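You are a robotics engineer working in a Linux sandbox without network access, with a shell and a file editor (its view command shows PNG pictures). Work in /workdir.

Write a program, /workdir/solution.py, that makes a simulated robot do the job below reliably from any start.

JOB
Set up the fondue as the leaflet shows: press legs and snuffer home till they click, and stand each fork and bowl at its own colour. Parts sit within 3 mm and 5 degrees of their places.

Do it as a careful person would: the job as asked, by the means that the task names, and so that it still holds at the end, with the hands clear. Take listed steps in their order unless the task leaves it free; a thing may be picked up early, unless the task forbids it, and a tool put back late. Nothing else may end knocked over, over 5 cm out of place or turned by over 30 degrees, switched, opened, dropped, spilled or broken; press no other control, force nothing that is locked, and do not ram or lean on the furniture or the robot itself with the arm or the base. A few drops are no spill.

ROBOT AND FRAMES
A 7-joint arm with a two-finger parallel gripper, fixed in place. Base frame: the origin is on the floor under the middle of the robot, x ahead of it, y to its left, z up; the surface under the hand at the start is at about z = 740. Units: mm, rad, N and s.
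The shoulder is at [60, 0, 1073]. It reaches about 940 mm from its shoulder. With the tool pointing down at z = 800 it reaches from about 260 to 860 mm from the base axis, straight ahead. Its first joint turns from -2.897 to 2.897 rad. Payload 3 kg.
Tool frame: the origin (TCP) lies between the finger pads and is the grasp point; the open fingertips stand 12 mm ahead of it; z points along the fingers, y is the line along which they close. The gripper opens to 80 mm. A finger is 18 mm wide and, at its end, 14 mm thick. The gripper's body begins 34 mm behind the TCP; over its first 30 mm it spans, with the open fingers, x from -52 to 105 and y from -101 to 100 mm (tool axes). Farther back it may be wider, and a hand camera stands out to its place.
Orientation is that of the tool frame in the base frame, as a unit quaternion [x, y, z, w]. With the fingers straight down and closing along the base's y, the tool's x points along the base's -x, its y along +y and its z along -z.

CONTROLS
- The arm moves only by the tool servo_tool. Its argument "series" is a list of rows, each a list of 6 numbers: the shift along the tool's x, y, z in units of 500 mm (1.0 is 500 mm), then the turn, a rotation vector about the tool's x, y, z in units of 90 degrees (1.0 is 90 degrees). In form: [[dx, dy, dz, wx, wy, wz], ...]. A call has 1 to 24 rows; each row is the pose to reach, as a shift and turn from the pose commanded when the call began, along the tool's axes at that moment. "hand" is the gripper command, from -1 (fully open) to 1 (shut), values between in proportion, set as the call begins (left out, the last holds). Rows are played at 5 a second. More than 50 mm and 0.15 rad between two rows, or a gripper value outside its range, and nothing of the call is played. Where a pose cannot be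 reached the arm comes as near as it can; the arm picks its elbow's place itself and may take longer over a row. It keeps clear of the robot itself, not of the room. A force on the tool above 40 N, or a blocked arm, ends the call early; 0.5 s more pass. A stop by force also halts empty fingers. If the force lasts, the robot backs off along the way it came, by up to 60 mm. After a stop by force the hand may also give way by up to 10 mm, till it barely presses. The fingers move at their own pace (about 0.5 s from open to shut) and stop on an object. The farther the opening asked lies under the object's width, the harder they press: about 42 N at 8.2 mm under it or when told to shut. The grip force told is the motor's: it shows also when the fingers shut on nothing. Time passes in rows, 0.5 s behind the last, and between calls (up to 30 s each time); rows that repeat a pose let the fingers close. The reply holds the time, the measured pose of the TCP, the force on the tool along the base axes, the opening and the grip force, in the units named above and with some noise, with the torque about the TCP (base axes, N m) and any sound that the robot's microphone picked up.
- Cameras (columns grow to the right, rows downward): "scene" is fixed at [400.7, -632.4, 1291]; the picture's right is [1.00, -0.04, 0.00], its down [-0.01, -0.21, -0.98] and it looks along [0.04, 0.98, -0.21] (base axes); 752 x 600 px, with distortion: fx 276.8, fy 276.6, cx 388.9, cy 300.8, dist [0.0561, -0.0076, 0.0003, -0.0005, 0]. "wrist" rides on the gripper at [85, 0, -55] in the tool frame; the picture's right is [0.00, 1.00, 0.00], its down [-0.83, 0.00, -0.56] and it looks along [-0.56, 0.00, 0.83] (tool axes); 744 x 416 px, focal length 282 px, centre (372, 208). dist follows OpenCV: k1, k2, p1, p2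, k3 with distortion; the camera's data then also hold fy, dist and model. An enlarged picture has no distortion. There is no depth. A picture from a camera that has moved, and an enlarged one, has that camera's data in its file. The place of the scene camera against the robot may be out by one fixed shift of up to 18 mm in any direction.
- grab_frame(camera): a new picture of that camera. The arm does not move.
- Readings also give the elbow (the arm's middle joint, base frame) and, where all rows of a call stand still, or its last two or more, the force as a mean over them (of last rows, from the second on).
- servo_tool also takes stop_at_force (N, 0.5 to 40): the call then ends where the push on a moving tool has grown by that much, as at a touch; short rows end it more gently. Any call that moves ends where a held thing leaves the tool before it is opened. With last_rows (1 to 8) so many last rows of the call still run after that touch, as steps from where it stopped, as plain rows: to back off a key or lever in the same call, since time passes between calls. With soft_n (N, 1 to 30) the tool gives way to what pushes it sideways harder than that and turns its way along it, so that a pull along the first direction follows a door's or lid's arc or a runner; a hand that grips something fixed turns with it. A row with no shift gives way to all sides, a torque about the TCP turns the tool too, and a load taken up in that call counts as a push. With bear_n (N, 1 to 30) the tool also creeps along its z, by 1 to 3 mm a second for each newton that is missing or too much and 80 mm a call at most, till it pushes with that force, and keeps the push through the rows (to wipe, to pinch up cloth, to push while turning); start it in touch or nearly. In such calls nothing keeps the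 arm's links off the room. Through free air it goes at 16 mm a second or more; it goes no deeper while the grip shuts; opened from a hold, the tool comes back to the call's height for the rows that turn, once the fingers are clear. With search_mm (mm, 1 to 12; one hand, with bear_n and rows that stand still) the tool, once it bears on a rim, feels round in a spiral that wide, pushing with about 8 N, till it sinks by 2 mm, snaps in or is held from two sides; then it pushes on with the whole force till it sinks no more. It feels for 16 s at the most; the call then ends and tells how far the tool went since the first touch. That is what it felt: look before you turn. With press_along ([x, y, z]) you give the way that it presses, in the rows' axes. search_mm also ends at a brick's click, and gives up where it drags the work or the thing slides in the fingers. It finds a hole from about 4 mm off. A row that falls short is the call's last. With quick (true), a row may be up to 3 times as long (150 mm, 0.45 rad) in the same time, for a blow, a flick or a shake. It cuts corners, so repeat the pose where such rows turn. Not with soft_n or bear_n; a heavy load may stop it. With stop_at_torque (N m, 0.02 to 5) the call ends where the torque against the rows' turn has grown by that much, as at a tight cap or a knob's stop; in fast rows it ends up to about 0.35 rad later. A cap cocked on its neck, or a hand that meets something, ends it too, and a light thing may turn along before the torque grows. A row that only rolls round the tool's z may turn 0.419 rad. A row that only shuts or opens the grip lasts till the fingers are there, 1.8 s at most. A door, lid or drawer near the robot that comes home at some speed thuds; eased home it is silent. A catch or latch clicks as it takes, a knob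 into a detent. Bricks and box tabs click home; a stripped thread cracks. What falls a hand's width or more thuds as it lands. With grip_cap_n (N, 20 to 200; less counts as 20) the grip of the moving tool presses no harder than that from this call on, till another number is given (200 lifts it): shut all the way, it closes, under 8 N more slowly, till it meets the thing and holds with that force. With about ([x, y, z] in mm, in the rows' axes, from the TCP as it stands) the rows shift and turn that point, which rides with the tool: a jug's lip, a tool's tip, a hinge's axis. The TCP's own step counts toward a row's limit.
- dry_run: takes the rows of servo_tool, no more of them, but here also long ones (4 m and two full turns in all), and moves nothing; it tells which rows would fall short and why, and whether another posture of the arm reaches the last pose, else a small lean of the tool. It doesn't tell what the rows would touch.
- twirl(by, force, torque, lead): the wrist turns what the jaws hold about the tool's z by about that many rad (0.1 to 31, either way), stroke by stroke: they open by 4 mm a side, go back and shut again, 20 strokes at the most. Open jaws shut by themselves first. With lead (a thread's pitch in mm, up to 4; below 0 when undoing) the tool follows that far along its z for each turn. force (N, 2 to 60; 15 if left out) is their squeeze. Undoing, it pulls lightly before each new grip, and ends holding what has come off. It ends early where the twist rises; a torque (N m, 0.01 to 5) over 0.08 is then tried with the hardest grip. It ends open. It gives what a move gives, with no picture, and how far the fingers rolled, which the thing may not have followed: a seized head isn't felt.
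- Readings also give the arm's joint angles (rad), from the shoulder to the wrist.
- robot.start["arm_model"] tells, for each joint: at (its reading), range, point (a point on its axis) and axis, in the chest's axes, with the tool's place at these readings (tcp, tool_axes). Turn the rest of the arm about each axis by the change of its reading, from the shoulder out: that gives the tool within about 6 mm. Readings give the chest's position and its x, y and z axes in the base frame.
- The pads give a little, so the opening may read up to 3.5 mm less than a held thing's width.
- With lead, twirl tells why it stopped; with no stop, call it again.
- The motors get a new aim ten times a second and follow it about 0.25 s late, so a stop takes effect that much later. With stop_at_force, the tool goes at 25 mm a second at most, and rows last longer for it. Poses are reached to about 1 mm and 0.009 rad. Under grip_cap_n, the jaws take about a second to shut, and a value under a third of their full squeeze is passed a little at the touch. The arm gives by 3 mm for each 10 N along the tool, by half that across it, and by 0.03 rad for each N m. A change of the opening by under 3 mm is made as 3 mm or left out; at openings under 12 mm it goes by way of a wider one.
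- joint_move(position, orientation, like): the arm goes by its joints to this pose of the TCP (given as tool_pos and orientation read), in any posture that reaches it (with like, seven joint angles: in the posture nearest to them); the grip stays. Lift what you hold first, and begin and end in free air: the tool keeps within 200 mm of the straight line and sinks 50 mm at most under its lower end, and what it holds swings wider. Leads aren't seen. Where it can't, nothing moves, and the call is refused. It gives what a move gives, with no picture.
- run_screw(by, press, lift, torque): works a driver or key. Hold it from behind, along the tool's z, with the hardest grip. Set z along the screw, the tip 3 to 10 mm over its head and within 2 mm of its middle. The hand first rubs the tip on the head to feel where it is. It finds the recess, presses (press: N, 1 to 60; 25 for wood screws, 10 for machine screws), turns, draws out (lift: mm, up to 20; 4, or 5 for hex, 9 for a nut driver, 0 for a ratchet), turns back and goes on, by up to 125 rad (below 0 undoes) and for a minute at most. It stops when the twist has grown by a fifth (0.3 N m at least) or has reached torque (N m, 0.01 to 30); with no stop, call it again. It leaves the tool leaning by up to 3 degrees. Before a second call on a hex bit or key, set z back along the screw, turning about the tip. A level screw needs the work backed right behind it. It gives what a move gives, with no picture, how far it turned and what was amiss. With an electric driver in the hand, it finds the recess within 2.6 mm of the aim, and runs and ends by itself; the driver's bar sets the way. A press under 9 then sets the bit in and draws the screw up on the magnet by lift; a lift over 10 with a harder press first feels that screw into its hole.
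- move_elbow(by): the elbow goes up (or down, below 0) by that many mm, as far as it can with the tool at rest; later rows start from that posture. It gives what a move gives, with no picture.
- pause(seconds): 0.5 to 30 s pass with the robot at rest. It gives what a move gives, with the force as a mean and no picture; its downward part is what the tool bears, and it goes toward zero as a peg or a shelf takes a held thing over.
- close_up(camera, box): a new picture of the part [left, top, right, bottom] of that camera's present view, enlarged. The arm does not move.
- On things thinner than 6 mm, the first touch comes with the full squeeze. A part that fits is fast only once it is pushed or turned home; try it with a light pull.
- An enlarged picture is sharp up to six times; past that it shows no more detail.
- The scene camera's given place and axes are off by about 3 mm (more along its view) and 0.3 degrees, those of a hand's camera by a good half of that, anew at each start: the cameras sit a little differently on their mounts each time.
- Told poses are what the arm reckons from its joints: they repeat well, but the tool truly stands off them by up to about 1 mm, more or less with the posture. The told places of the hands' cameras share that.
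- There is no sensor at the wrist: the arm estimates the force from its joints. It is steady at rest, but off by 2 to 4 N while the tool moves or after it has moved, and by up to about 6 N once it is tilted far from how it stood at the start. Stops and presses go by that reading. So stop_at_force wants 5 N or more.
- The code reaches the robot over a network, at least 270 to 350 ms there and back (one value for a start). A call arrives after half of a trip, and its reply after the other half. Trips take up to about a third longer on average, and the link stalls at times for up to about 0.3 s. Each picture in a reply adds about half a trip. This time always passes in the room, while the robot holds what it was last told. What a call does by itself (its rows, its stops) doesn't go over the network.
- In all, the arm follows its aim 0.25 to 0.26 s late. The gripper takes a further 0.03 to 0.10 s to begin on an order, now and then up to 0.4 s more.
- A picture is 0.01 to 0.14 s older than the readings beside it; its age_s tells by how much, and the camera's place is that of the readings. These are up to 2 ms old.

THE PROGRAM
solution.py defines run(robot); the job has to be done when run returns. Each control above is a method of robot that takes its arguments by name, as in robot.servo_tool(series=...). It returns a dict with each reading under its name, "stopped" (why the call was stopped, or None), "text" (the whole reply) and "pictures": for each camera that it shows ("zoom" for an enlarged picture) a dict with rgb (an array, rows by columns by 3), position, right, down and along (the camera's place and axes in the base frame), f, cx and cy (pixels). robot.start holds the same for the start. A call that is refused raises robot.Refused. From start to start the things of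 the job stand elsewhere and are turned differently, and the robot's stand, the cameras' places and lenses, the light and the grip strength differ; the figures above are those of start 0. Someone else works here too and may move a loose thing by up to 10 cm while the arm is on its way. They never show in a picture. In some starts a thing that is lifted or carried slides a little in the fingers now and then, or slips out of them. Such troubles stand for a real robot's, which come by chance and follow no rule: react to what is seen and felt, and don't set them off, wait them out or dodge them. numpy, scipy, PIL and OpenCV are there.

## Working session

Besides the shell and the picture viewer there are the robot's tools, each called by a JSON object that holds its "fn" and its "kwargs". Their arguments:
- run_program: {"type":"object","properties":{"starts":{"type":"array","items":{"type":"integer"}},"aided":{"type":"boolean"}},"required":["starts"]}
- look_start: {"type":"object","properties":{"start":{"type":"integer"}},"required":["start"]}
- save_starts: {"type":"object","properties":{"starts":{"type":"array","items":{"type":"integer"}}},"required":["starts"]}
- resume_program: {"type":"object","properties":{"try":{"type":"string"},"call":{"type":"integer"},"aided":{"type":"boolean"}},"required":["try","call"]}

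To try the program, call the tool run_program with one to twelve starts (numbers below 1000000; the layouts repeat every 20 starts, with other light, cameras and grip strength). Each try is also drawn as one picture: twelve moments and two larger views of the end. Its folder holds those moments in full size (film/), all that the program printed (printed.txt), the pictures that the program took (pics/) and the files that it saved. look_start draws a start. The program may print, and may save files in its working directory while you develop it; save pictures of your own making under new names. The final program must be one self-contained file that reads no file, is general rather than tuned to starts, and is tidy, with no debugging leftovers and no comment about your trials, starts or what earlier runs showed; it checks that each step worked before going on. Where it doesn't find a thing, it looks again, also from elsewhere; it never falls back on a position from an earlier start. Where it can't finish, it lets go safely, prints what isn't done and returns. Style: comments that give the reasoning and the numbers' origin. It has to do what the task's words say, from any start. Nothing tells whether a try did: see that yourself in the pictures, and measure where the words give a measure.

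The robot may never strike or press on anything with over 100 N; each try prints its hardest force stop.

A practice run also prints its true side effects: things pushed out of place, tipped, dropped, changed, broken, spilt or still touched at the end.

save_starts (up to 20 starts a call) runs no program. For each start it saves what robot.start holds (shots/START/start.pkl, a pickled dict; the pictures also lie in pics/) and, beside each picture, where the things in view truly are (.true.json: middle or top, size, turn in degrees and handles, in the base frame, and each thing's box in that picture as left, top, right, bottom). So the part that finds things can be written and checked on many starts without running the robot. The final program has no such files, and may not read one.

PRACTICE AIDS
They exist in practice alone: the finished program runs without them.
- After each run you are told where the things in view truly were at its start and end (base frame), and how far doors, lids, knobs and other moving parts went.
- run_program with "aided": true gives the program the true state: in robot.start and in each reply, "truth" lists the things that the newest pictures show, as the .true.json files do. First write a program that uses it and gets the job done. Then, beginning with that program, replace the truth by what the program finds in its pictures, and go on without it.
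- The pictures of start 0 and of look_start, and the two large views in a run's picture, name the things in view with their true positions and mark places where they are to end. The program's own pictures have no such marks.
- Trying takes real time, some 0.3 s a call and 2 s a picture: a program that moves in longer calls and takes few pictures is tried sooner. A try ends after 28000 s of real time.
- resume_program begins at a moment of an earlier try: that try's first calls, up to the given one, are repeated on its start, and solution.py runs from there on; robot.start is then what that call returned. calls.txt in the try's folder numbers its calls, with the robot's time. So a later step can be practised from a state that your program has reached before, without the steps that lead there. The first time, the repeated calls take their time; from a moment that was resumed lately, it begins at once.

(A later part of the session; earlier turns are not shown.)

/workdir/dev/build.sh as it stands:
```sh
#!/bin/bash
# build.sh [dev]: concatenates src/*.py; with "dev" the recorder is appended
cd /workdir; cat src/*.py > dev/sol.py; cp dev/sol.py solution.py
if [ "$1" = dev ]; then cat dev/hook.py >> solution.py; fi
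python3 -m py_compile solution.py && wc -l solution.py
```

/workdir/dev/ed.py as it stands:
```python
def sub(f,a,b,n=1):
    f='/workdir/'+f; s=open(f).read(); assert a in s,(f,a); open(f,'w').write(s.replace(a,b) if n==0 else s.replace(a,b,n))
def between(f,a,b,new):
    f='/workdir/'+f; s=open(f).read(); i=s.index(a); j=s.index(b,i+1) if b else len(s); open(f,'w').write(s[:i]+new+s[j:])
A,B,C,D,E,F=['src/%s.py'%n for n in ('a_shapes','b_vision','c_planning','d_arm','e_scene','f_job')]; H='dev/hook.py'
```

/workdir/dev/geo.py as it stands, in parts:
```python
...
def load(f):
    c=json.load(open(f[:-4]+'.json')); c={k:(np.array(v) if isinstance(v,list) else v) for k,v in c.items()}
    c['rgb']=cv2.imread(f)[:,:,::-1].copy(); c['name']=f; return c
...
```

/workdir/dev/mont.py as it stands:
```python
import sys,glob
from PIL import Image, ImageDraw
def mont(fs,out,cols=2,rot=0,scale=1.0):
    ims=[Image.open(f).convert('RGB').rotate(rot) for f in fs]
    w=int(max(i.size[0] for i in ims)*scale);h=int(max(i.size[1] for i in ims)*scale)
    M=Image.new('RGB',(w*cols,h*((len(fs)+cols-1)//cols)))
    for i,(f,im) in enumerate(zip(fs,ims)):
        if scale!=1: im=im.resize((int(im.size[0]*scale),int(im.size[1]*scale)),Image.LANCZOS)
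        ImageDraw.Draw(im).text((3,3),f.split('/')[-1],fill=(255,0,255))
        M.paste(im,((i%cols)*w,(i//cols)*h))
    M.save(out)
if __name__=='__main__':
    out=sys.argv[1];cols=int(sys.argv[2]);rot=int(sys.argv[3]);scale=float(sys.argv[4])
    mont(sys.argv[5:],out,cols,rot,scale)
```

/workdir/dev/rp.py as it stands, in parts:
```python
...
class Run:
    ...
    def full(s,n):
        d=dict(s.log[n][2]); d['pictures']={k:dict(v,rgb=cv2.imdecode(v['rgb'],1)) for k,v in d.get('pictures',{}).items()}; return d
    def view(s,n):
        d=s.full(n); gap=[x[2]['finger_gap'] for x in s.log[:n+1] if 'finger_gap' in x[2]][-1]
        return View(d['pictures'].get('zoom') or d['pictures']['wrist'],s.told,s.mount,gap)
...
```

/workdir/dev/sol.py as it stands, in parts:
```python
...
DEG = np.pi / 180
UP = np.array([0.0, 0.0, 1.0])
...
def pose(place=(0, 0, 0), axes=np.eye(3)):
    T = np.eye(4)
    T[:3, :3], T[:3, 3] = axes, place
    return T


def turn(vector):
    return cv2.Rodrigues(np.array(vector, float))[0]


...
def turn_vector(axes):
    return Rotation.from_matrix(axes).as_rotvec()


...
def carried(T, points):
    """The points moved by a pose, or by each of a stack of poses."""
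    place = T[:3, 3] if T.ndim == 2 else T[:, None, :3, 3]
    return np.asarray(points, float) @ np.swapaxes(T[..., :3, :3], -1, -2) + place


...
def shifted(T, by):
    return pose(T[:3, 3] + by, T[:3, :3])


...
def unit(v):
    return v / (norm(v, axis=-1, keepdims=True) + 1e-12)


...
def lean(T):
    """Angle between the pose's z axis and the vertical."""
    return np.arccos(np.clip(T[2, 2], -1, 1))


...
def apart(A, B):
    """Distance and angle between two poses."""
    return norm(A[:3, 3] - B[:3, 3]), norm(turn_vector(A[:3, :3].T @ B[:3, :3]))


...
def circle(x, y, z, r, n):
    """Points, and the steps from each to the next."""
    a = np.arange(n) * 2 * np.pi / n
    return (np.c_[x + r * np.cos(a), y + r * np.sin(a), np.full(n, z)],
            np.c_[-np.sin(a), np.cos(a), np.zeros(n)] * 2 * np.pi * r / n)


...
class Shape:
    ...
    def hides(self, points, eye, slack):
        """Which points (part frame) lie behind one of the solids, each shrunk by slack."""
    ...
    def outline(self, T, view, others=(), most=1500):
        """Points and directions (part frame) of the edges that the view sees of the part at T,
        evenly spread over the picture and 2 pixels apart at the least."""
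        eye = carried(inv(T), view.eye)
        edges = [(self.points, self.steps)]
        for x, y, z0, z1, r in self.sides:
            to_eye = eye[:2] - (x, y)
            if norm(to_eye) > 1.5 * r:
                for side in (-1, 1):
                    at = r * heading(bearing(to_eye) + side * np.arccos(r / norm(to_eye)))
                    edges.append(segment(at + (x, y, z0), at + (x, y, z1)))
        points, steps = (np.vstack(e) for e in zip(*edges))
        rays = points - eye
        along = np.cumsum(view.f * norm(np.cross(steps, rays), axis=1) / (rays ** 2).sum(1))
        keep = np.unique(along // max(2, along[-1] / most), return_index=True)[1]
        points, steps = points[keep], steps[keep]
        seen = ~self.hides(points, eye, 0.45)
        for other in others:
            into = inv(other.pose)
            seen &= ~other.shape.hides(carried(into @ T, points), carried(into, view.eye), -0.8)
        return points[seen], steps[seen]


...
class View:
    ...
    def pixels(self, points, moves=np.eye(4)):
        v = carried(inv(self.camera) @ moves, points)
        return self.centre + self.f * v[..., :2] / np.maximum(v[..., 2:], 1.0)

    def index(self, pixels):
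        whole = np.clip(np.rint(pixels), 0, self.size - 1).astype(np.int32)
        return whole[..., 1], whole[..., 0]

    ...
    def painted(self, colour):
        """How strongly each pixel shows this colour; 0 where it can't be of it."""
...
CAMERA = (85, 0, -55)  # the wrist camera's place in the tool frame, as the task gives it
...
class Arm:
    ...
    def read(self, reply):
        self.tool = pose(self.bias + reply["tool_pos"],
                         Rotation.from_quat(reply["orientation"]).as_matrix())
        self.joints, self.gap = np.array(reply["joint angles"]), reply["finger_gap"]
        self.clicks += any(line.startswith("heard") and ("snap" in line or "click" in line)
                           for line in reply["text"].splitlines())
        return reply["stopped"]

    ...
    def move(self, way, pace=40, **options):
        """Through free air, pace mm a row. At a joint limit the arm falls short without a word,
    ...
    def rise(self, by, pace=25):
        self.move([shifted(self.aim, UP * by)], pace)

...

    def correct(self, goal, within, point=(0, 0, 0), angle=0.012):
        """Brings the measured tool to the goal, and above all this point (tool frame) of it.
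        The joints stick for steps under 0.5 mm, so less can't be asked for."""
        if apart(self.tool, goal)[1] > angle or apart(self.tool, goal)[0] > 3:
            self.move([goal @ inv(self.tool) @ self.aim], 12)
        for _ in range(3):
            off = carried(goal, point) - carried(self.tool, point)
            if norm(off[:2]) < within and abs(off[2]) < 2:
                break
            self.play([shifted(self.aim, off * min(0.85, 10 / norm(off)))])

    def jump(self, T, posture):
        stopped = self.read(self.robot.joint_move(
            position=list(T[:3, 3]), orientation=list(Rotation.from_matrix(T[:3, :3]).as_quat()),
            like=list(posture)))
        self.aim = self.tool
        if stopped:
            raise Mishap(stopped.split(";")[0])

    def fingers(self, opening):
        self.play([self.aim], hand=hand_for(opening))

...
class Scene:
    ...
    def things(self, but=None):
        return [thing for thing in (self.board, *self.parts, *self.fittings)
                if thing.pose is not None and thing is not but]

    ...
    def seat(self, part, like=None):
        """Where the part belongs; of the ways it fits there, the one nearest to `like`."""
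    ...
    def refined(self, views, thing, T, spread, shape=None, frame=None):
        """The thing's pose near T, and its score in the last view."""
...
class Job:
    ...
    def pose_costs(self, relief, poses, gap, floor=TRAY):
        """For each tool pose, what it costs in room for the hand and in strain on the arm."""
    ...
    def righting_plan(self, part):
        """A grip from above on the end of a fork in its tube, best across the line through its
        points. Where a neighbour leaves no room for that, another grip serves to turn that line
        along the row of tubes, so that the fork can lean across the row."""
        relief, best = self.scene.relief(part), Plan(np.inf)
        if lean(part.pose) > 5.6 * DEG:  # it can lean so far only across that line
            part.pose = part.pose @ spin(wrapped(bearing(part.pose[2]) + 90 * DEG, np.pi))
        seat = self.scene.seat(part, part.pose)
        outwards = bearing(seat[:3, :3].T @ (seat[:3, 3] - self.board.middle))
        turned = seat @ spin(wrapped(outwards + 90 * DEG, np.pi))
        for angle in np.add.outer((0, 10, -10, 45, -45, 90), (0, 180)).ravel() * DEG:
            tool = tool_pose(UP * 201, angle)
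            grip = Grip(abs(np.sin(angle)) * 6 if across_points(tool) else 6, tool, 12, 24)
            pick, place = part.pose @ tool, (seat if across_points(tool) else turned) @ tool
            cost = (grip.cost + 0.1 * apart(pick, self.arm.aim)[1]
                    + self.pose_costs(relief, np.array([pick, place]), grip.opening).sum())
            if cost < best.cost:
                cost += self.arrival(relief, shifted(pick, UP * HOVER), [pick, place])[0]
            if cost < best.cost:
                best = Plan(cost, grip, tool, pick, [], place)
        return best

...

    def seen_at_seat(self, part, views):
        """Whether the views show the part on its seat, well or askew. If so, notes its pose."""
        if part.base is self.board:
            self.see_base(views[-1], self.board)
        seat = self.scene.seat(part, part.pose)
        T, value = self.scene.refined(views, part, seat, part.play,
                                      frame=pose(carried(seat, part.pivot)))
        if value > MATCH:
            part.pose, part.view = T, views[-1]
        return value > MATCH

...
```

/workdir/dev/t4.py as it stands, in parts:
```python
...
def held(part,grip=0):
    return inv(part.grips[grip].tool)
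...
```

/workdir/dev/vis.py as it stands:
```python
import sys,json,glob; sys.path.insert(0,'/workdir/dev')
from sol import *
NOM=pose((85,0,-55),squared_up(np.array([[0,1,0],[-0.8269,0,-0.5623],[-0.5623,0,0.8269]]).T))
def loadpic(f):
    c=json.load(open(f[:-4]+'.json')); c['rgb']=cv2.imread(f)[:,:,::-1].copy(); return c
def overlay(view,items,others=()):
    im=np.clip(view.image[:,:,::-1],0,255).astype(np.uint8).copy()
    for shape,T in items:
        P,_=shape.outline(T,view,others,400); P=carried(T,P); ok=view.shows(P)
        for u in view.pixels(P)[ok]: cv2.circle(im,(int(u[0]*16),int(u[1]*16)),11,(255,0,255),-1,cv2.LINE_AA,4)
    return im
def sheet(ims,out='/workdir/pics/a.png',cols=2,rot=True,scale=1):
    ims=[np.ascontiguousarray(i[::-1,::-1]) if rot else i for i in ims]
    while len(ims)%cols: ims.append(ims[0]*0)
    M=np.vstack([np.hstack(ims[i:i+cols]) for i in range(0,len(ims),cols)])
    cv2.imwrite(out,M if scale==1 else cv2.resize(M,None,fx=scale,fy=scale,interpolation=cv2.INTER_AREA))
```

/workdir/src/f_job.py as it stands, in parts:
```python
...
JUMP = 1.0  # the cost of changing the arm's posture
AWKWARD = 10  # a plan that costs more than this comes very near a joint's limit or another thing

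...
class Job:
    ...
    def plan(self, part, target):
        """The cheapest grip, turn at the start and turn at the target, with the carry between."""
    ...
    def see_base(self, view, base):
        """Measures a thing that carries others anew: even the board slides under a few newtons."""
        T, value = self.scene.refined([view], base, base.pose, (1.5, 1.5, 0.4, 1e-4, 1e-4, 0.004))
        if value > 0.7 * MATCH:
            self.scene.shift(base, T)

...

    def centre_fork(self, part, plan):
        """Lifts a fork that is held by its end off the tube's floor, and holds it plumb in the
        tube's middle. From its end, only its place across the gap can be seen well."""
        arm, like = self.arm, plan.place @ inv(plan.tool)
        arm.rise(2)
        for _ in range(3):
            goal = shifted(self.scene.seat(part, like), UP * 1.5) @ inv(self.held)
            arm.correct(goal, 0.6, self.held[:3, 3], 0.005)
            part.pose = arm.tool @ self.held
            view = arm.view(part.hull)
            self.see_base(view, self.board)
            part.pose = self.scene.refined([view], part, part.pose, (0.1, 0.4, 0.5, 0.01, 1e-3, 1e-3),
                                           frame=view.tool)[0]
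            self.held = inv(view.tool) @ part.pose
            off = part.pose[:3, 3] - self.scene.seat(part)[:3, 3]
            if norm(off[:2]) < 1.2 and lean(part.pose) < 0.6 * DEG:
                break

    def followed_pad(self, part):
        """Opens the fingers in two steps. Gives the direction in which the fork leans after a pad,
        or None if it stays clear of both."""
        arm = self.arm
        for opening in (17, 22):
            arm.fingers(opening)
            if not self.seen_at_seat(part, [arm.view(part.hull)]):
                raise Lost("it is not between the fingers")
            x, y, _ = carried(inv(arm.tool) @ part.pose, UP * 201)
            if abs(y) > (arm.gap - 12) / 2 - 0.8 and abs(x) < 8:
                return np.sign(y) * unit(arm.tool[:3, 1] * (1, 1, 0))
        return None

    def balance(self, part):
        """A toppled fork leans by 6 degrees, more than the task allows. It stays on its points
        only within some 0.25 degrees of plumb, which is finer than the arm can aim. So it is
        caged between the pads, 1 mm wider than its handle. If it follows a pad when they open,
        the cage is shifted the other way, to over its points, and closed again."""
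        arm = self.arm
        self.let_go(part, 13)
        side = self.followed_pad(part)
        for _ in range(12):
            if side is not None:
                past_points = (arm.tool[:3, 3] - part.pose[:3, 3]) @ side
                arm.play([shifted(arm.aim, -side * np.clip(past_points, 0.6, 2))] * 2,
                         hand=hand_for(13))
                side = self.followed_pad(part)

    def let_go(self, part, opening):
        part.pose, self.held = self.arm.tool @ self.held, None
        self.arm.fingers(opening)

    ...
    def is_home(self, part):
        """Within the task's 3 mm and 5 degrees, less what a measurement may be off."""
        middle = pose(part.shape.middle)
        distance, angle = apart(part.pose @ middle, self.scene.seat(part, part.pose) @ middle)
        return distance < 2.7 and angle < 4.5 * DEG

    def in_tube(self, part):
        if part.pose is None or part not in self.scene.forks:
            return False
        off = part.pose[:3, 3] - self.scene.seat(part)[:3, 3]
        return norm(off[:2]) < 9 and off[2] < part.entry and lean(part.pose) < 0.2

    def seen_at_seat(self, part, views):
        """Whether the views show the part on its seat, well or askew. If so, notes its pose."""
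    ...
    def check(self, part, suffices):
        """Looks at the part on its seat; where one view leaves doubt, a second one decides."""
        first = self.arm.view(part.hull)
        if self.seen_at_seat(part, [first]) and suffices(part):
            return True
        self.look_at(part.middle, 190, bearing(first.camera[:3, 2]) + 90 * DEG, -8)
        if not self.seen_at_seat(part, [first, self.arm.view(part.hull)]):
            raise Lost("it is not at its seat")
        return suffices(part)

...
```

```bash
cd /workdir; cat src/b_vision.py
```

```text
# ---------------------------------------------------------------------------------------------
# Seeing
# ---------------------------------------------------------------------------------------------

# Hue (degrees, from and to) and least saturation of the paints. The gaps leave room for a colour
# cast; the wooden table and board lie between red and yellow.
PAINTS = {"red": (-25, 14, 0.42), "yellow": (36, 66, 0.55), "green": (62, 170, 0.18),
          "blue": (185, 240, 0.25), "purple": (255, 335, 0.22)}


def finger_corners(gap, side):
    """Tool-frame corners of a finger's tip and of its shank, measured in side views."""
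    def ring(z, half, *faces):
        return [(x, side * (gap / 2 + y), z) for x in (-half, half) for y in faces]
    return (ring(11.5, 9, 0, 14) + ring(-6, 9, 0, 14),
            ring(-6, 9, 7, 14) + ring(-22, 10.5, 13, 26) + ring(-36, 10.5, 13, 26))


def camera_pose(picture):
    axes = np.c_[picture["right"], picture["down"], picture["along"]]
    return pose(picture["position"], squared_up(axes))


class View:
    """One picture with its camera. `tool` is where the tool was when it was taken."""

    def __init__(self, picture, told_mount, mount, gap):
        self.tool = camera_pose(picture) @ inv(told_mount)
        self.f = picture["f"]
        self.centre = np.array([picture["cx"], picture["cy"]]) - 0.5  # as an array index
        self.image = cv2.GaussianBlur(np.asarray(picture["rgb"], np.float32), (0, 0), 0.8)
        self.size = np.array(self.image.shape[1::-1])
        self.cache = {}
        self.remount(mount)
        self.open = np.ones(self.image.shape[:2], np.uint8)
        self.open[:2], self.open[-2:], self.open[:, :2], self.open[:, -2:] = 0, 0, 0, 0
        for side in (-1, 1):
            for corners in finger_corners(gap, side):
                self.cover(carried(self.tool, corners))

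    def cover(self, corners):
        """Takes a convex body, with a narrow border, out of the part of the picture that counts."""
        if self.depth(corners).min() > 10:
            hull = cv2.convexHull(self.pixels(corners).astype(np.int32))
            cv2.fillConvexPoly(self.open, hull, 0)
            cv2.polylines(self.open, [hull], True, 0, int(self.f / 70))

    def without(self, things):
        """The view with these things covered, so that they can't be taken for something else.
        The board's top stays, since a part may lie on it."""
        view = copy(self)
        view.open, view.cache = self.open.copy(), {}
        for thing in things:
            for chunk in thing.shape.chunks:
                if np.ptp(chunk[:, 0]) < 200:
                    view.cover(carried(thing.pose, chunk))
        return view

    def overlapping(self, things, points):
        """Those of the things that share some of the picture with the points."""
        at = self.pixels(points)
        boxes = [self.pixels(thing.hull) for thing in things]
        return [thing for thing, box in zip(things, boxes)
                if (box.min(0) < at.max(0) + 20).all() and (box.max(0) > at.min(0) - 20).all()]

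    def remount(self, mount):
        self.camera = self.tool @ mount
        self.eye = self.camera[:3, 3]

    def depth(self, points):
        return np.maximum((points - self.eye) @ self.camera[:3, 2], 1.0)

    def pixels(self, points, moves=np.eye(4)):
        v = carried(inv(self.camera) @ moves, points)
        return self.centre + self.f * v[..., :2] / np.maximum(v[..., 2:], 1.0)

    def index(self, pixels):
        whole = np.clip(np.rint(pixels), 0, self.size - 1).astype(np.int32)
        return whole[..., 1], whole[..., 0]

    def shows(self, points):
        """Whether the points are in the picture and not behind a finger."""
        return self.open[self.index(self.pixels(points))] > 0

    def normals(self, points, steps):
        along = unit(self.pixels(points + 0.1 * steps) - self.pixels(points))
        return np.stack([along[..., 1], -along[..., 0]], -1)

    def painted(self, colour):
        """How strongly each pixel shows this colour; 0 where it can't be of it."""
        if colour not in self.cache:
            hue, saturation, value = cv2.split(cv2.cvtColor(self.image / 255, cv2.COLOR_RGB2HSV))
            if colour in PAINTS:
                first, last, least = PAINTS[colour]
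                paint = saturation * ((hue - first) % 360 < last - first) * (saturation > least)
            elif colour == "dark":
                paint = (1 - value) * (saturation < 0.45) * (value < 0.52)
            else:
                paint = value * (saturation < 0.38) * (value > 0.35)
            self.cache[colour] = paint * self.open
        return self.cache[colour]

    def edge_field(self, width):
        """Per pixel the doubled direction of the colour gradient, with a length that nears 1 at
        any clear edge. So an outline scores by how much of it lies on edges of its own direction,
        not by their contrast. `width` (pixels) is how far off an edge still counts."""
        level = int(np.clip(np.round(2 * np.log2(max(width, 1))), 0, 7))
        if level not in self.cache:
            blur = 2 ** (level / 2)
            image = cv2.GaussianBlur(self.image, (0, 0), 0.45 * blur) if level else self.image
            gx, gy = (cv2.Sobel(image, -1, *d) * (blur ** 0.7 / 8) for d in ((1, 0), (0, 1)))
            xx, yy, xy = (gx * gx).sum(2), (gy * gy).sum(2), (gx * gy).sum(2)
            # A gradient of 5 grey levels per pixel, well above the grain, counts half.
            self.cache[level] = (np.dstack([xx - yy, 2 * xy])
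                                 * (self.open / (xx + yy + 25))[..., None]).astype(np.float32)
        return self.cache[level]

    def edges_near(self, pixels, normals, reach):
        """The sub-pixel place of the best edge within reach along each normal, and if found."""
        steps = np.arange(-np.ceil(reach.max()) - 1, np.ceil(reach.max()) + 1.1, 0.5)
        at = (pixels[:, None] + steps[:, None] * normals[:, None]).astype(np.float32)
        profile = cv2.remap(self.image, at[..., 0], at[..., 1], cv2.INTER_LINEAR,
                            borderMode=cv2.BORDER_REPLICATE)
        slope, steps = norm(profile[:, 2:] - profile[:, :-2], axis=2), steps[1:-1]
        peak = (slope[:, 1:-1] >= slope[:, :-2]) & (slope[:, 1:-1] > slope[:, 2:])
        off = steps[1:-1] / reach[:, None]
        merit = np.sqrt(slope[:, 1:-1]) * np.exp(-off ** 2) * peak * (abs(off) < 1.1)
        k, i = merit.argmax(1) + 1, np.arange(len(pixels))
        a, b, c = slope[i, k - 1], slope[i, k], slope[i, k + 1]
        shift = steps[k] + 0.25 * (a - c) / np.minimum(a - 2 * b + c, -1e-6)
        return pixels + shift[:, None] * normals, (merit.max(1) > 0) & (b > 3)


def scores(view, shape, T, moves, slack, others=(), most=240):
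    """How well the shape matches at T moved by each of the moves: about 0 for no match, 0.5 to
    0.9 for a true one. Edges may be off by slack (mm). What is out of sight lowers it a little."""
    points, steps = shape.outline(T, view, others, most)
    if len(points) < 8:
        return np.zeros(len(moves))
    points = carried(T, points)
    n = view.normals(points, steps @ T[:3, :3].T)
    doubled = np.c_[n[:, 0] ** 2 - n[:, 1] ** 2, 2 * n[:, 0] * n[:, 1]].astype(np.float32)
    field = view.edge_field(slack * view.f / np.median(view.depth(points)))
    at = view.index(view.pixels(points, moves))
    # The ends of a long thin part weigh more than its flanks, which match any straight edge.
    weights = 1 / (1 + 0.9 * doubled @ doubled.mean(0))
    weights /= weights.mean()
    score = (np.einsum("kmc,mc->k", field[at], doubled * weights[:, None])
             / np.maximum(view.open[at] @ weights + 4, 0.45 * min(len(points), 160)))
    if shape.colour:
        paint, at = view.painted(shape.colour), view.index(view.pixels(carried(T, shape.spots), moves))
        share = ((paint[at] > 0).sum(1) + 0.5) / (view.open[at].sum(1) + 0.5)
        score *= np.interp(share, (0, 0.55), (0.3, 1))  # glare may wash out some of the spots
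        if len(shape.halo):
            strength = paint[at].sum(1) / np.maximum((paint[at] > 0).sum(1), 1)
            at = view.index(view.pixels(carried(T, shape.halo), moves))
            alike = (paint[at] > 0.85 * strength[:, None]).sum(1) / (view.open[at].sum(1) + 1)
            score *= np.interp(alike, (0.07, 0.4), (1, 0.3))
    return score


def score(view, shape, T, others=()):
    return scores(view, shape, T, np.eye(4)[None], 0.3, others, 1500)[0]


def grid(reach, step):
    """Level shifts."""
    a = np.arange(-np.ceil(reach / step), np.ceil(reach / step) + 0.5) * step
    return np.array([(x, y, 0) for x in a for y in a])


def sweep(view, shape, postures, centre, reach, step, count):
    """The best distinct matches within reach of centre; postures are poses over the origin.
    The outline changes little over a tile of 60 mm, so it is worked out once for each tile."""
    tile, found = grid(30, step), []
    for offset in grid(max(reach - 30, 0), 60):
        for posture in postures:
            T = shifted(posture, offset + (centre[0], centre[1], 0))
            probes = carried(T, shape.probe) + tile
            mask = view.painted(shape.colour) if shape.colour else view.open
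            shifts = tile[(mask[view.index(view.pixels(probes))] > 0)
                          & (norm(tile + offset, axis=1) < reach)]
            if len(shifts):
                values = scores(view, shape, T, stacked(shifts), step, most=130)
                for _ in range(3):
                    k = values.argmax()
                    found.append((values[k], shifted(T, shifts[k])))
                    values[norm(shifts - shifts[k], axis=1) < 10] = -1
    best = []
    for value, T in sorted(found, key=lambda f: -f[0]):
        if len(best) < count and value > 0.15 and all(
                norm(carried(T, shape.middle) - carried(B, shape.middle)) > 10
                or T[:3, 2] @ B[:3, 2] < 0.9 for B in best):
            best.append(T)
    return best


def match(views, shape, T, spread, others, frame):
    """The pose near T that matches the views best. spread is how far it may plausibly be off:
    three shifts and three turns in `frame`. Poses are scattered that widely, then ever more
    closely round the best so far; a plain fit would settle on the first shadow or highlight."""
    spread, random, x = np.array(spread, float), np.random.default_rng(0), np.zeros((1, 6))
    hull = carried(inv(frame) @ T, shape.hull[::5])

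    def moves(x):
        return frame @ stacked(x[:, :3] * spread[:3], x[:, 3:] * spread[3:]) @ inv(frame)

    stray = max(norm(carried(inv(frame) @ move @ frame, hull) - hull, axis=1).mean()
                for move in moves(np.eye(6)))
    for width in (1.2, 0.6, 0.3, 0.15, 0.08):
        x = np.vstack([x, *(x + width * random.normal(size=(1800 // len(x), *x.shape)))])
        values = np.mean([scores(view, shape, T, moves(x), 0.4 * width * stray, others)
                          for view in views], 0) - 0.003 * (x ** 2).sum(1)
        best = []
        for _ in range(12):
            best.append(x[values.argmax()])
            values[norm(x - best[-1], axis=1) < 1.2 * width] = -np.inf
        x = np.array(best)
    return fit(views, shape, moves(x[:1])[0] @ T, spread, others, frame, (0.8, 0.5))


def fit(views, shape, T, spread, others, frame, reaches):
    """Least-squares pose of the shape on the edges within each of the reaches (mm) in turn."""
    spread, inside, x = np.array(spread, float), inv(frame) @ T, np.zeros(6)

    def placed(x):
        return frame @ pose(x[:3] * spread[:3], turn(x[3:] * spread[3:])) @ inside

    def misses(x):
        return np.concatenate([((view.pixels(carried(placed(x), p)) - e) * n).sum(1) / blur
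                               for view, p, e, n, blur in pairs])

    for reach in reaches:
        now, pairs = placed(x), []
        for view in views:
            points, steps = shape.outline(now, view, others)
            seen = view.shows(carried(now, points))
            if seen.sum() >= 8:
                points, world = points[seen], carried(now, points[seen])
                n = view.normals(world, steps[seen] @ now[:3, :3].T)
                scale = view.f / view.depth(world)
                edge, ok = view.edges_near(view.pixels(world), n, np.maximum(reach * scale, 1.5))
                # An edge is good to 0.3 pixels, and the model to 0.1 mm.
                pairs.append((view, points[ok], edge[ok], n[ok], np.hypot(0.3, 0.1 * scale[ok])))
        if sum(len(pair[1]) for pair in pairs) < 8:
            break
        for _ in range(4):
            r = misses(x)
            J = np.array([(misses(x + 1e-3 * d) - r) / 1e-3 for d in np.eye(6)]).T
            # Strays count little, and neighbours err alike: some 40 points are independent.
            w = min(1, 40 / len(r)) / (1 + (r / max(2, 2.5 * np.median(abs(r)))) ** 2)
            x = x - np.linalg.solve(J.T @ (J * w[:, None]) + np.eye(6), J.T @ (r * w) + x)
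    return placed(x)
```

```bash
cd /workdir; d=runs/026_start3; grep -E '^\[(418|420|229|230|239|529) ' $d/printed.txt | grep 'see .* fork' | cut -c1-150; ls $d | grep -E 'ov(418|420|2[23].|529)' | tr '\n' ' '; python3 dev/mont.py /tmp/m.png 2 0 1.0 $d/ov418.jpg $d/ov529.jpg $d/ov230.jpg $d/ov239.jpg
```

```text
[230 478s]    see blue fork v230 (-61.7 102.1 19.7 lean 5.0 yaw 73) score 0.36 moved [ 4.   0.4 -0.3]
[239 493s]    see blue fork v239 (-63.7 101.6 20.3 lean 5.0 yaw 74) score 0.34 moved [2.2 1.5 0.3]
[418 962s]    see purple fork v418 (63.9 97.5 20.0 lean 5.0 yaw 73) score 0.42 moved [-1.3 -0.8 -0. ]
[420 968s]    see purple fork v420 (64.1 96.7 19.8 lean 5.3 yaw 72) score 0.42 moved [-1.7 -1.5 -0.2]
[529 1197s]    see white fork v529 (95.4 70.3 20.1 lean 6.4 yaw 52) score 0.45 moved [1.  2.8 0.1]
ov220.jpg ov222.jpg ov226.jpg ov230.jpg ov233.jpg ov236.jpg ov239.jpg ov418.jpg ov420.jpg ov529.jpg 
```

View /tmp/m.png

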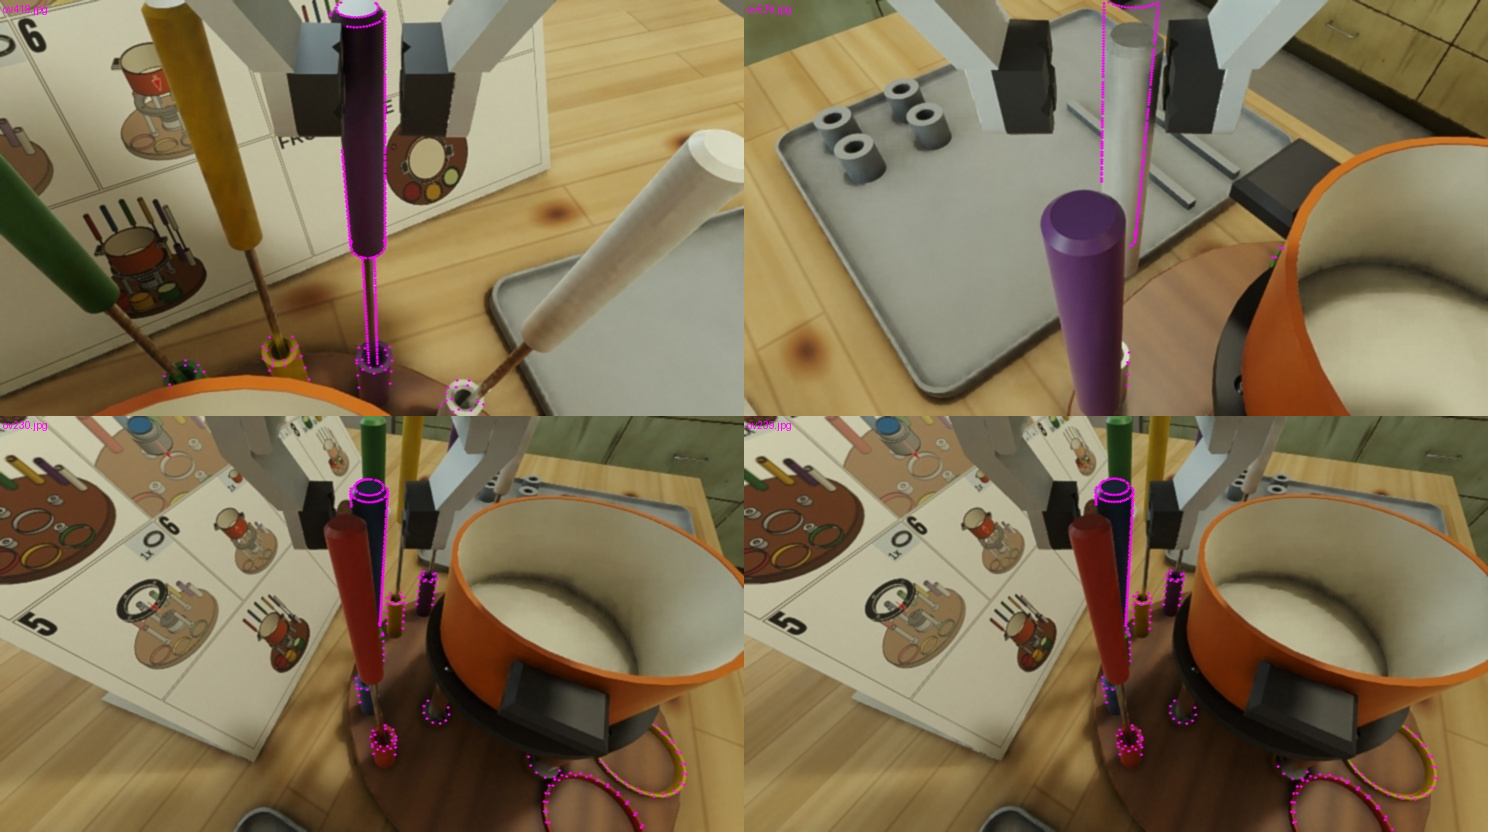

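```bash
cd /workdir; dev/x <<'E'
from rp import *
def tool(d): return pose(d['tool_pos'],Rotation.from_quat(d['orientation']).as_matrix())
rows=[]
for run in (26,23,22,12):
    log=pickle.load(open(glob.glob('/workdir/runs/%03d_*'%run)[0]+'/log.pkl','rb'))
    aim=None;prev=None
    for n,(k,kw,d) in enumerate(log):
        if 'tool_pos' not in d or k in('grab_frame','close_up','start','dry_run'): continue
        T=tool(d)
        if k=='joint_move' or d.get('stopped') or aim is None:
            aim=T if k=='joint_move' else None; prev=T; continue
        row=np.array(kw['series'][-1]); new=aim@pose(row[:3]*500,turn(row[3:]*90*DEG))
        def err(T,A): return np.r_[T[:3,3]-A[:3,3],turn_vector(T[:3,:3]@A[:3,:3].T)/DEG]
        rows.append(np.r_[run,len(kw['series']),err(new,aim),err(prev,aim),err(T,new)]); aim=new; prev=T
R=np.array(rows); cmd,e0,e1=R[:,2:8],R[:,8:14],R[:,14:20]
print(len(R),'all e1 mean',e1.mean(0),'std',e1.std(0))
def reg(m,cols,name):
    X=np.c_[cmd[m][:,cols].ravel(),e0[m][:,cols].ravel()]; y=e1[m][:,cols].ravel()
    c=np.linalg.lstsq(X,y,rcond=None)[0]; print(name,m.sum(),'e1 = %.2f cmd + %.2f e0, resid %.2f; e0 std %.2f e1 std %.2f; moved-cmd std %.2f'%(*c,(y-X@c).std(),X[:,1].std(),y.std(),(y-X[:,1]).std()))
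c=norm(cmd[:,:3],axis=1); a=norm(cmd[:,3:],axis=1)
for lo,hi in((0,0.01),(0.01,0.6),(0.6,1),(1,1.5),(1.5,3),(3,10),(10,80),(80,999)):
    m=(c>=lo)&(c<hi)&(a<0.02)&(norm(e0[:,:3],axis=1)<4)&(norm(e1[:,:3],axis=1)<4); reg(m,[0,1],'xy %s-%s'%(lo,hi)); reg(m,[2],'   z'); reg(m,[3,4],'   rot')
for lo,hi in((0.02,0.5),(0.5,1),(1,7),(7,200)):
    m=(a>=lo)&(a<hi)&(norm(e0[:,:3],axis=1)<4)&(norm(e1[:,:3],axis=1)<4); reg(m,[3,4],'ROT %s-%s'%(lo,hi)); reg(m,[0,1],'   xy')
E
```

```text
1542 all e1 mean [-0.03 -0.24  0.13 -0.03 -0.01 -0.07] std [0.55 0.46 0.55 0.18 0.2  0.2 ]
xy 0-0.01 366 e1 = 0.00 cmd + 0.92 e0, resid 0.16; e0 std 0.54 e1 std 0.51; moved-cmd std 0.17
   z 366 e1 = -282836299374.64 cmd + 0.90 e0, resid 0.19; e0 std 0.50 e1 std 0.49; moved-cmd std 0.20
   rot 366 e1 = 0.00 cmd + 0.94 e0, resid 0.06; e0 std 0.19 e1 std 0.19; moved-cmd std 0.06
xy 0.01-0.6 44 e1 = 0.01 cmd + 0.64 e0, resid 0.36; e0 std 0.42 e1 std 0.45; moved-cmd std 0.39
   z 44 e1 = -0.39 cmd + 0.91 e0, resid 0.22; e0 std 0.63 e1 std 0.64; moved-cmd std 0.23
   rot 44 e1 = -0.00 cmd + 1.02 e0, resid 0.06; e0 std 0.21 e1 std 0.22; moved-cmd std 0.06
xy 0.6-1 104 e1 = 0.11 cmd + 0.69 e0, resid 0.44; e0 std 0.58 e1 std 0.58; moved-cmd std 0.49
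   z 104 e1 = 0.44 cmd + 0.76 e0, resid 0.38; e0 std 0.53 e1 std 0.52; moved-cmd std 0.44
   rot 104 e1 = 0.00 cmd + 0.91 e0, resid 0.09; e0 std 0.19 e1 std 0.19; moved-cmd std 0.09
xy 1-1.5 52 e1 = 0.02 cmd + 0.60 e0, resid 0.43; e0 std 0.55 e1 std 0.53; moved-cmd std 0.49
   z 52 e1 = 0.47 cmd + 0.91 e0, resid 0.37; e0 std 0.59 e1 std 0.63; moved-cmd std 0.43
   rot 52 e1 = 0.00 cmd + 0.96 e0, resid 0.08; e0 std 0.20 e1 std 0.21; moved-cmd std 0.08
xy 1.5-3 110 e1 = 0.18 cmd + 0.91 e0, resid 0.23; e0 std 0.50 e1 std 0.50; moved-cmd std 0.26
   z 110 e1 = -0.03 cmd + 0.97 e0, resid 0.37; e0 std 0.51 e1 std 0.61; moved-cmd std 0.38
   rot 110 e1 = 0.00 cmd + 0.95 e0, resid 0.05; e0 std 0.17 e1 std 0.17; moved-cmd std 0.05
xy 3-10 31 e1 = 0.00 cmd + 0.73 e0, resid 0.32; e0 std 0.45 e1 std 0.45; moved-cmd std 0.35
   z 31 e1 = 0.00 cmd + 0.83 e0, resid 0.35; e0 std 0.61 e1 std 0.60; moved-cmd std 0.37
   rot 31 e1 = 0.00 cmd + 0.98 e0, resid 0.04; e0 std 0.16 e1 std 0.17; moved-cmd std 0.04
xy 10-80 474 e1 = 0.00 cmd + 0.74 e0, resid 0.38; e0 std 0.50 e1 std 0.52; moved-cmd std 0.41
   z 474 e1 = 0.00 cmd + 0.73 e0, resid 0.38; e0 std 0.54 e1 std 0.54; moved-cmd std 0.41
   rot 474 e1 = 0.00 cmd + 0.91 e0, resid 0.07; e0 std 0.19 e1 std 0.19; moved-cmd std 0.07
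xy 80-999 22 e1 = 0.00 cmd + 0.49 e0, resid 0.47; e0 std 0.47 e1 std 0.51; moved-cmd std 0.53
   z 22 e1 = -0.00 cmd + 0.38 e0, resid 0.44; e0 std 0.51 e1 std 0.49; moved-cmd std 0.51
   rot 22 e1 = 0.00 cmd + 0.84 e0, resid 0.12; e0 std 0.20 e1 std 0.20; moved-cmd std 0.12
ROT 0.02-0.5 33 e1 = 0.45 cmd + 0.36 e0, resid 0.14; e0 std 0.11 e1 std 0.17; moved-cmd std 0.17
   xy 33 e1 = -0.00 cmd + 0.94 e0, resid 0.52; e0 std 0.14 e1 std 0.54; moved-cmd std 0.52
ROT 0.5-1 59 e1 = -0.01 cmd + 0.54 e0, resid 0.17; e0 std 0.23 e1 std 0.21; moved-cmd std 0.20
   xy 59 e1 = 0.04 cmd + 0.72 e0, resid 0.39; e0 std 0.52 e1 std 0.52; moved-cmd std 0.43
ROT 1-7 119 e1 = -0.01 cmd + 0.49 e0, resid 0.15; e0 std 0.18 e1 std 0.18; moved-cmd std 0.18
   xy 119 e1 = -0.01 cmd + 0.72 e0, resid 0.40; e0 std 0.51 e1 std 0.56; moved-cmd std 0.45
ROT 7-200 128 e1 = 0.00 cmd + 0.70 e0, resid 0.18; e0 std 0.19 e1 std 0.22; moved-cmd std 0.19
   xy 128 e1 = -0.00 cmd + 0.52 e0, resid 0.39; e0 std 0.50 e1 std 0.47; moved-cmd std 0.46
```

```bash
cd /workdir; cp -r src /tmp/src_v026; dev/x <<'E'
from rp import *
r=Run(26)
import re
txt=open(r.dir+'/printed.txt').read()
for n,name in((418,'purple'),(420,'purple'),(413,'purple'),(398,'purple'),(230,'blue'),(150,'blue'),(252,'green')):
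    m=re.search(r'see %s fork v%d \((\S+) (\S+) (\S+) lean (\S+) yaw (\S+)\) score (\S+)'%(name,n),txt)
    v=r.view(n) if 'pictures' in r.log[n][2] and r.log[n][2]['pictures'] else None
    if v is None: n-=1; v=r.view(n)
    t=[t for t in r.log[n][2]['truth'] if 'fork' in t['name']]
    f=[p for p in r.P if p.name.startswith(name)][0]; s=r.scene.seat(f)[:3,3]+[1,-1,0]
    c=min((np.array(x['centre']) for x in t),key=lambda c:norm(c[:2]-s[:2])); ax=unit(c-(s+UP*27))
    pts=c+np.outer(np.array([170,138,149,160,180,191,202])-105,ax)
    hsv=cv2.cvtColor(v.image/255,cv2.COLOR_RGB2HSV)[v.index(v.pixels(pts))]
    print(n,name,m and m[6],hsv.round(2).tolist() and ' '.join('%d/%.2f/%.2f'%tuple(h) for h in hsv))
E
```

```text
418 purple 0.42 335/0.53/0.19 335/0.54/0.19 335/0.55/0.20 335/0.54/0.21 332/0.50/0.17 341/0.43/0.13 353/0.37/0.09
420 purple 0.42 335/0.54/0.19 336/0.55/0.19 335/0.55/0.20 336/0.55/0.21 333/0.49/0.18 335/0.43/0.15 340/0.41/0.13
412 purple None 329/0.50/0.16 335/0.51/0.14 334/0.52/0.15 332/0.52/0.16 331/0.49/0.17 332/0.48/0.17 331/0.47/0.16
397 purple None 329/0.49/0.20 331/0.49/0.19 329/0.49/0.19 329/0.49/0.19 328/0.50/0.19 330/0.45/0.20 329/0.45/0.20
230 blue 0.36 9/0.68/0.32 7/0.90/0.34 8/0.91/0.33 8/0.90/0.34 3/0.39/0.15 210/0.40/0.10 209/0.42/0.10Traceback (most recent call last):
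  File "/workdir/dev/_tmp7315.py", line 8, in <module>
    if v is None: n-=1; v=r.view(n)
                          ~~~~~~^^^
  File "/workdir/dev/rp.py", line 21, in view
    return View(d['pictures'].get('zoom') or d['pictures']['wrist'],s.told,s.mount,gap)
                                             ~~~~~~~~~~~~~^^^^^^^^^
KeyError: 'wrist'
```

```bash
cd /workdir; cat dev/ed.py; dev/x <<'E'
from ed import *
sub(B,'"purple": (255, 335, 0.22)','"purple": (255, 345, 0.22)')
sub(A,'''        seen = ~self.hides(points, eye, 0.45)
        for other in others:
            into = inv(other.pose)
            seen &= ~other.shape.hides(carried(into @ T, points), carried(into, view.eye), -0.8)
        return points[seen], steps[seen]
''','''        seen = ~self.hides(points, eye, 0.45) & in_sight(carried(T, points), view.eye, others)
        return points[seen], steps[seen]


def in_sight(points, eye, things):
    """Which points lie behind none of the things."""
    seen = np.ones(len(points), bool)
    for thing in things:
        into = inv(thing.pose)
        seen &= ~thing.shape.hides(carried(into, points), carried(into, eye), -0.8)
    return seen
''')
sub(B,'''        paint, at = view.painted(shape.colour), view.index(view.pixels(carried(T, shape.spots), moves))
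''','''        paint, spots = view.painted(shape.colour), carried(T, shape.spots)
        at = view.index(view.pixels(spots[in_sight(spots, view.eye, others)], moves))
''')
between(D,'    def correct(self','    def jump(self','''    def correct(self, goal, within, point=(0, 0, 0), angle=0.012):
        """Brings the measured tool to the goal, and above all this point (tool frame) of it. Each
        small step errs anew by some 0.4 mm, each small turn by 0.003 rad. So the last corrections
        are made only in part, and repeated until one turns out well."""
        for _ in range(6):
            off = carried(goal, point) - carried(self.tool, point)
            roll = turn_vector(goal[:3, :3] @ self.tool[:3, :3].T)
            if norm(roll) < angle and norm(off[:2]) < within and abs(off[2]) < 1.5:
                break
            share = 1 if norm(off) > 3 or norm(roll) > 0.015 else 0.7
            step = pose(share * off, turn(share * roll * (norm(roll) >= angle)))
            pivot = pose(carried(self.aim, point))
            self.move([pivot @ step @ inv(pivot) @ self.aim], 12)

''')
between(F,'    def centre_fork(self','    def followed_pad(self','''    def centre_fork(self, part, plan):
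        """Lifts a fork that is held by its end off the tube's floor, and holds it plumb in the
        tube's middle. From its end, only its place across the gap can be seen well."""
        arm, like = self.arm, plan.place @ inv(plan.tool)
        arm.rise(2)
        for _ in range(4):
            goal = shifted(self.scene.seat(part, like), UP * 1.5) @ inv(self.held)
            arm.correct(goal, 0.8, self.held[:3, 3], 0.012 if lean(part.pose) > DEG else 0.0035)
            part.pose = arm.tool @ self.held
            view = arm.view(part.hull)
            self.see_base(view, self.board)
            like = part.pose = self.scene.refined(
                [view], part, part.pose, (0.1, 0.4, 0.5, 0.01, 1e-3, 1e-3), frame=view.tool)[0]
            self.held = inv(view.tool) @ part.pose
            off = part.pose[:3, 3] - self.scene.seat(part)[:3, 3]
            if norm(off[:2]) < 1.2 and lean(part.pose) < 0.25 * DEG:
                break

''')
sub(F,'''        """A toppled fork leans by 6 degrees, more than the task allows. It stays on its points
        only within some 0.25 degrees of plumb, which is finer than the arm can aim. So it is
        caged between the pads, 1 mm wider than its handle. If it follows a pad when they open,
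        the cage is shifted the other way, to over its points, and closed again."""
        arm = self.arm
        self.let_go(part, 13)
''','''        """A toppled fork leans by 6 degrees, more than the task allows. It stays on its points
        only within some 0.3 degrees of plumb, and only if it is set down: a fall of 1 mm rocks it
        over. If it follows a pad when they open, the hand shifts to over its points, and the pads
        close to 1 mm more than its handle, which stands it up again."""
        arm = self.arm
        arm.move([shifted(arm.aim, UP * (self.scene.seat(part)[2, 3] - PRELOAD[0] - part.pose[2, 3]))], 1)
        self.let_go(part, 17)
''')
sub(F,'''        for opening in (17, 22):
            arm.fingers(opening)
''','''        for opening in (17, 22):
            if abs(arm.gap - opening) > 2:
                arm.fingers(opening)
''')
sub(F,'AWKWARD = 10','PRELOAD = [0.8]\nAWKWARD = 10')
sub(F,'''        """Within the task's 3 mm and 5 degrees, less what a measurement may be off."""
        middle = pose(part.shape.middle)
        distance, angle = apart(part.pose @ middle, self.scene.seat(part, part.pose) @ middle)
        return distance < 2.7 and angle < 4.5 * DEG
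''','''        """Within the task's 3 mm and 5 degrees, less what a measurement may be off. The probe,
        high on a fork's handle, tells one that stands from one that rests on its tube's rim."""
        seat, points = self.scene.seat(part, part.pose), [part.shape.middle, part.shape.probe]
        return (norm(carried(part.pose, points) - carried(seat, points), axis=1).max() < 2.7
                and apart(part.pose, seat)[1] < 4.5 * DEG)
''')
sub(F,'''        if self.seen_at_seat(part, [first]) and suffices(part):
            return True
''','''        if self.seen_at_seat(part, [first]) and (suffices(part) or self.in_tube(part)):
            return suffices(part)
''')
E
grep -n "part.hull)" src/f_job.py; cat dev/s23.py
```

```text
def sub(f,a,b,n=1):
    f='/workdir/'+f; s=open(f).read(); assert a in s,(f,a); open(f,'w').write(s.replace(a,b) if n==0 else s.replace(a,b,n))
def between(f,a,b,new):
    f='/workdir/'+f; s=open(f).read(); i=s.index(a); j=s.index(b,i+1) if b else len(s); open(f,'w').write(s[:i]+new+s[j:])
A,B,C,D,E,F=['src/%s.py'%n for n in ('a_shapes','b_vision','c_planning','d_arm','e_scene','f_job')]; H='dev/hook.py'
471:            view = arm.view(part.hull)
487:            if not self.seen_at_seat(part, [arm.view(part.hull)]):
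546:        first = self.arm.view(part.hull)
550:        if not self.seen_at_seat(part, [first, self.arm.view(part.hull)]):
RESUME['survey']=0
def SCRIPT(j):
    B=j.board.pose=j.board.pose@pose((1.6,-0.8,0))
    for p in j.scene.parts[:8]: p.pose=j.scene.seat(p); p.done=True; p.untouched=False
    j.scene.parts=j.scene.parts[:14]
    for f,yaw,ld in zip(j.scene.forks,(53,67,82,75,68,37),(-37,-20,-2,-12,-12,141)):
        f.untouched=False
        f.pose=pose(j.scene.seat(f)[:3,3],B[:3,:3]@turn(np.cross(UP,heading(ld*DEG))*5*DEG)@turn(UP*yaw*DEG))
    j.finish()
```

```bash
cd /workdir; dev/x <<'E'
from ed import *
sub(F,'''    def seen_at_seat(self, part, views):''','''    def seat_view(self, part):
        """A picture of the part's seat, with room for a fork that leans."""
        around = carried(self.scene.seat(part), circle(0, 0, part.shape.height, 25, 8)[0])
        return self.arm.view(np.vstack([part.hull, around]))

    def seen_at_seat(self, part, views):''')
sub(F,'if not self.seen_at_seat(part, [arm.view(part.hull)]):','if not self.seen_at_seat(part, [self.seat_view(part)]):')
sub(F,'first = self.arm.view(part.hull)','first = self.seat_view(part)')
sub(F,'[first, self.arm.view(part.hull)]','[first, self.seat_view(part)]')
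E
dev/build.sh; cat > dev/t_tube.py <<'E'
from rp import *
import re
r=Run(26); j=r.job; sc=r.scene
B0=r.B@pose((1.6,-0.8,0)); j.board.pose=B0
for p in sc.parts[:8]: p.pose=sc.seat(p); p.done=True
sc.parts=sc.parts[:14]
txt=open(r.dir+'/printed.txt').read().split('\n'); last={}
items=[(int(m[2]),m[1],float(m[3])) for a,b in zip(txt,txt[1:]) if 'at seat' in b for m in [re.search(r'see (\w+) fork v(\d+) .* score (\S+)',a)] if m]
res=[]
def truepose(f,n):
    s=sc.seat(f)[:3,3]
    for k in range(n,0,-1):
        t=[t for t in r.log[k][2].get('truth',[]) if 'fork' in t['name'] and norm(np.array(t['centre'][:2])-s[:2])<20]
        if t:
            c=np.array(t[0]['centre'],float); c[2]=s[2]+105; ax=unit(c-(s+UP*22)); return pose(c-105*ax,turn(np.cross(UP,ax))@turn(UP*t[0]['yaw']*DEG)),c
for n,name,old in items:
    for f in sc.forks: f.pose,c=truepose(f,n)
    f=[p for p in sc.forks if p.name.startswith(name)][0]; c=truepose(f,n)[1]; v=r.view(n)
    j.see_base(v,j.board); seat=sc.seat(f,f.pose)
    T,val=sc.refined([v],f,seat,f.play,frame=pose(carried(seat,f.pivot)))
    e=v.tool[:3,:3].T@(carried(T,UP*105)-c); res.append((n,val,old,*e[:2]))
    if val<0.55 or norm(e[:2]-[-0.9,0])>1.4: print(n,name,'%.2f was %.2f'%(val,old),e.round(1),flush=True)
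res=np.array(res); print(len(res),np.percentile(res[:,1],[0,5,25,50]),np.median(res[:,3:],0),res[:,3:].std(0))
E
cd dev; time python3 t_tube.py
```

```text
1833 solution.py
239 blue 0.09 was 0.34 [ 0.9 -4.5  0.5]
523 white 0.72 was 0.75 [1.  1.2 0. ]
529 white 0.47 was 0.45 [-6.9  1.9  1.6]
531 white 0.68 was 0.68 [1.  1.  0.4]
156 [0.09 0.64 0.72 0.76] [-0.86  0.09] [0.66 0.56]
real	1m1.275s
user	0m59.245s
sys	0m1.285s
```

```bash
cd /workdir; dev/x <<'E'
from ed import *
sub(F,'''            cost = (grip.cost + 0.1 * apart(pick, self.arm.aim)[1]
                    + self.pose_costs(relief, np.array([pick, place]), grip.opening).sum())
''','''            hidden = ~in_sight(carried(seat, np.outer(range(60, 210, 10), UP)),
                               carried(place, CAMERA), self.scene.things(part))
            cost = (grip.cost + 0.1 * apart(pick, self.arm.aim)[1] + 3 * hidden.mean()
                    + self.pose_costs(relief, np.array([pick, place]), grip.opening).sum())
''')
E
dev/build.sh dev
```

```text
1935 solution.py
```

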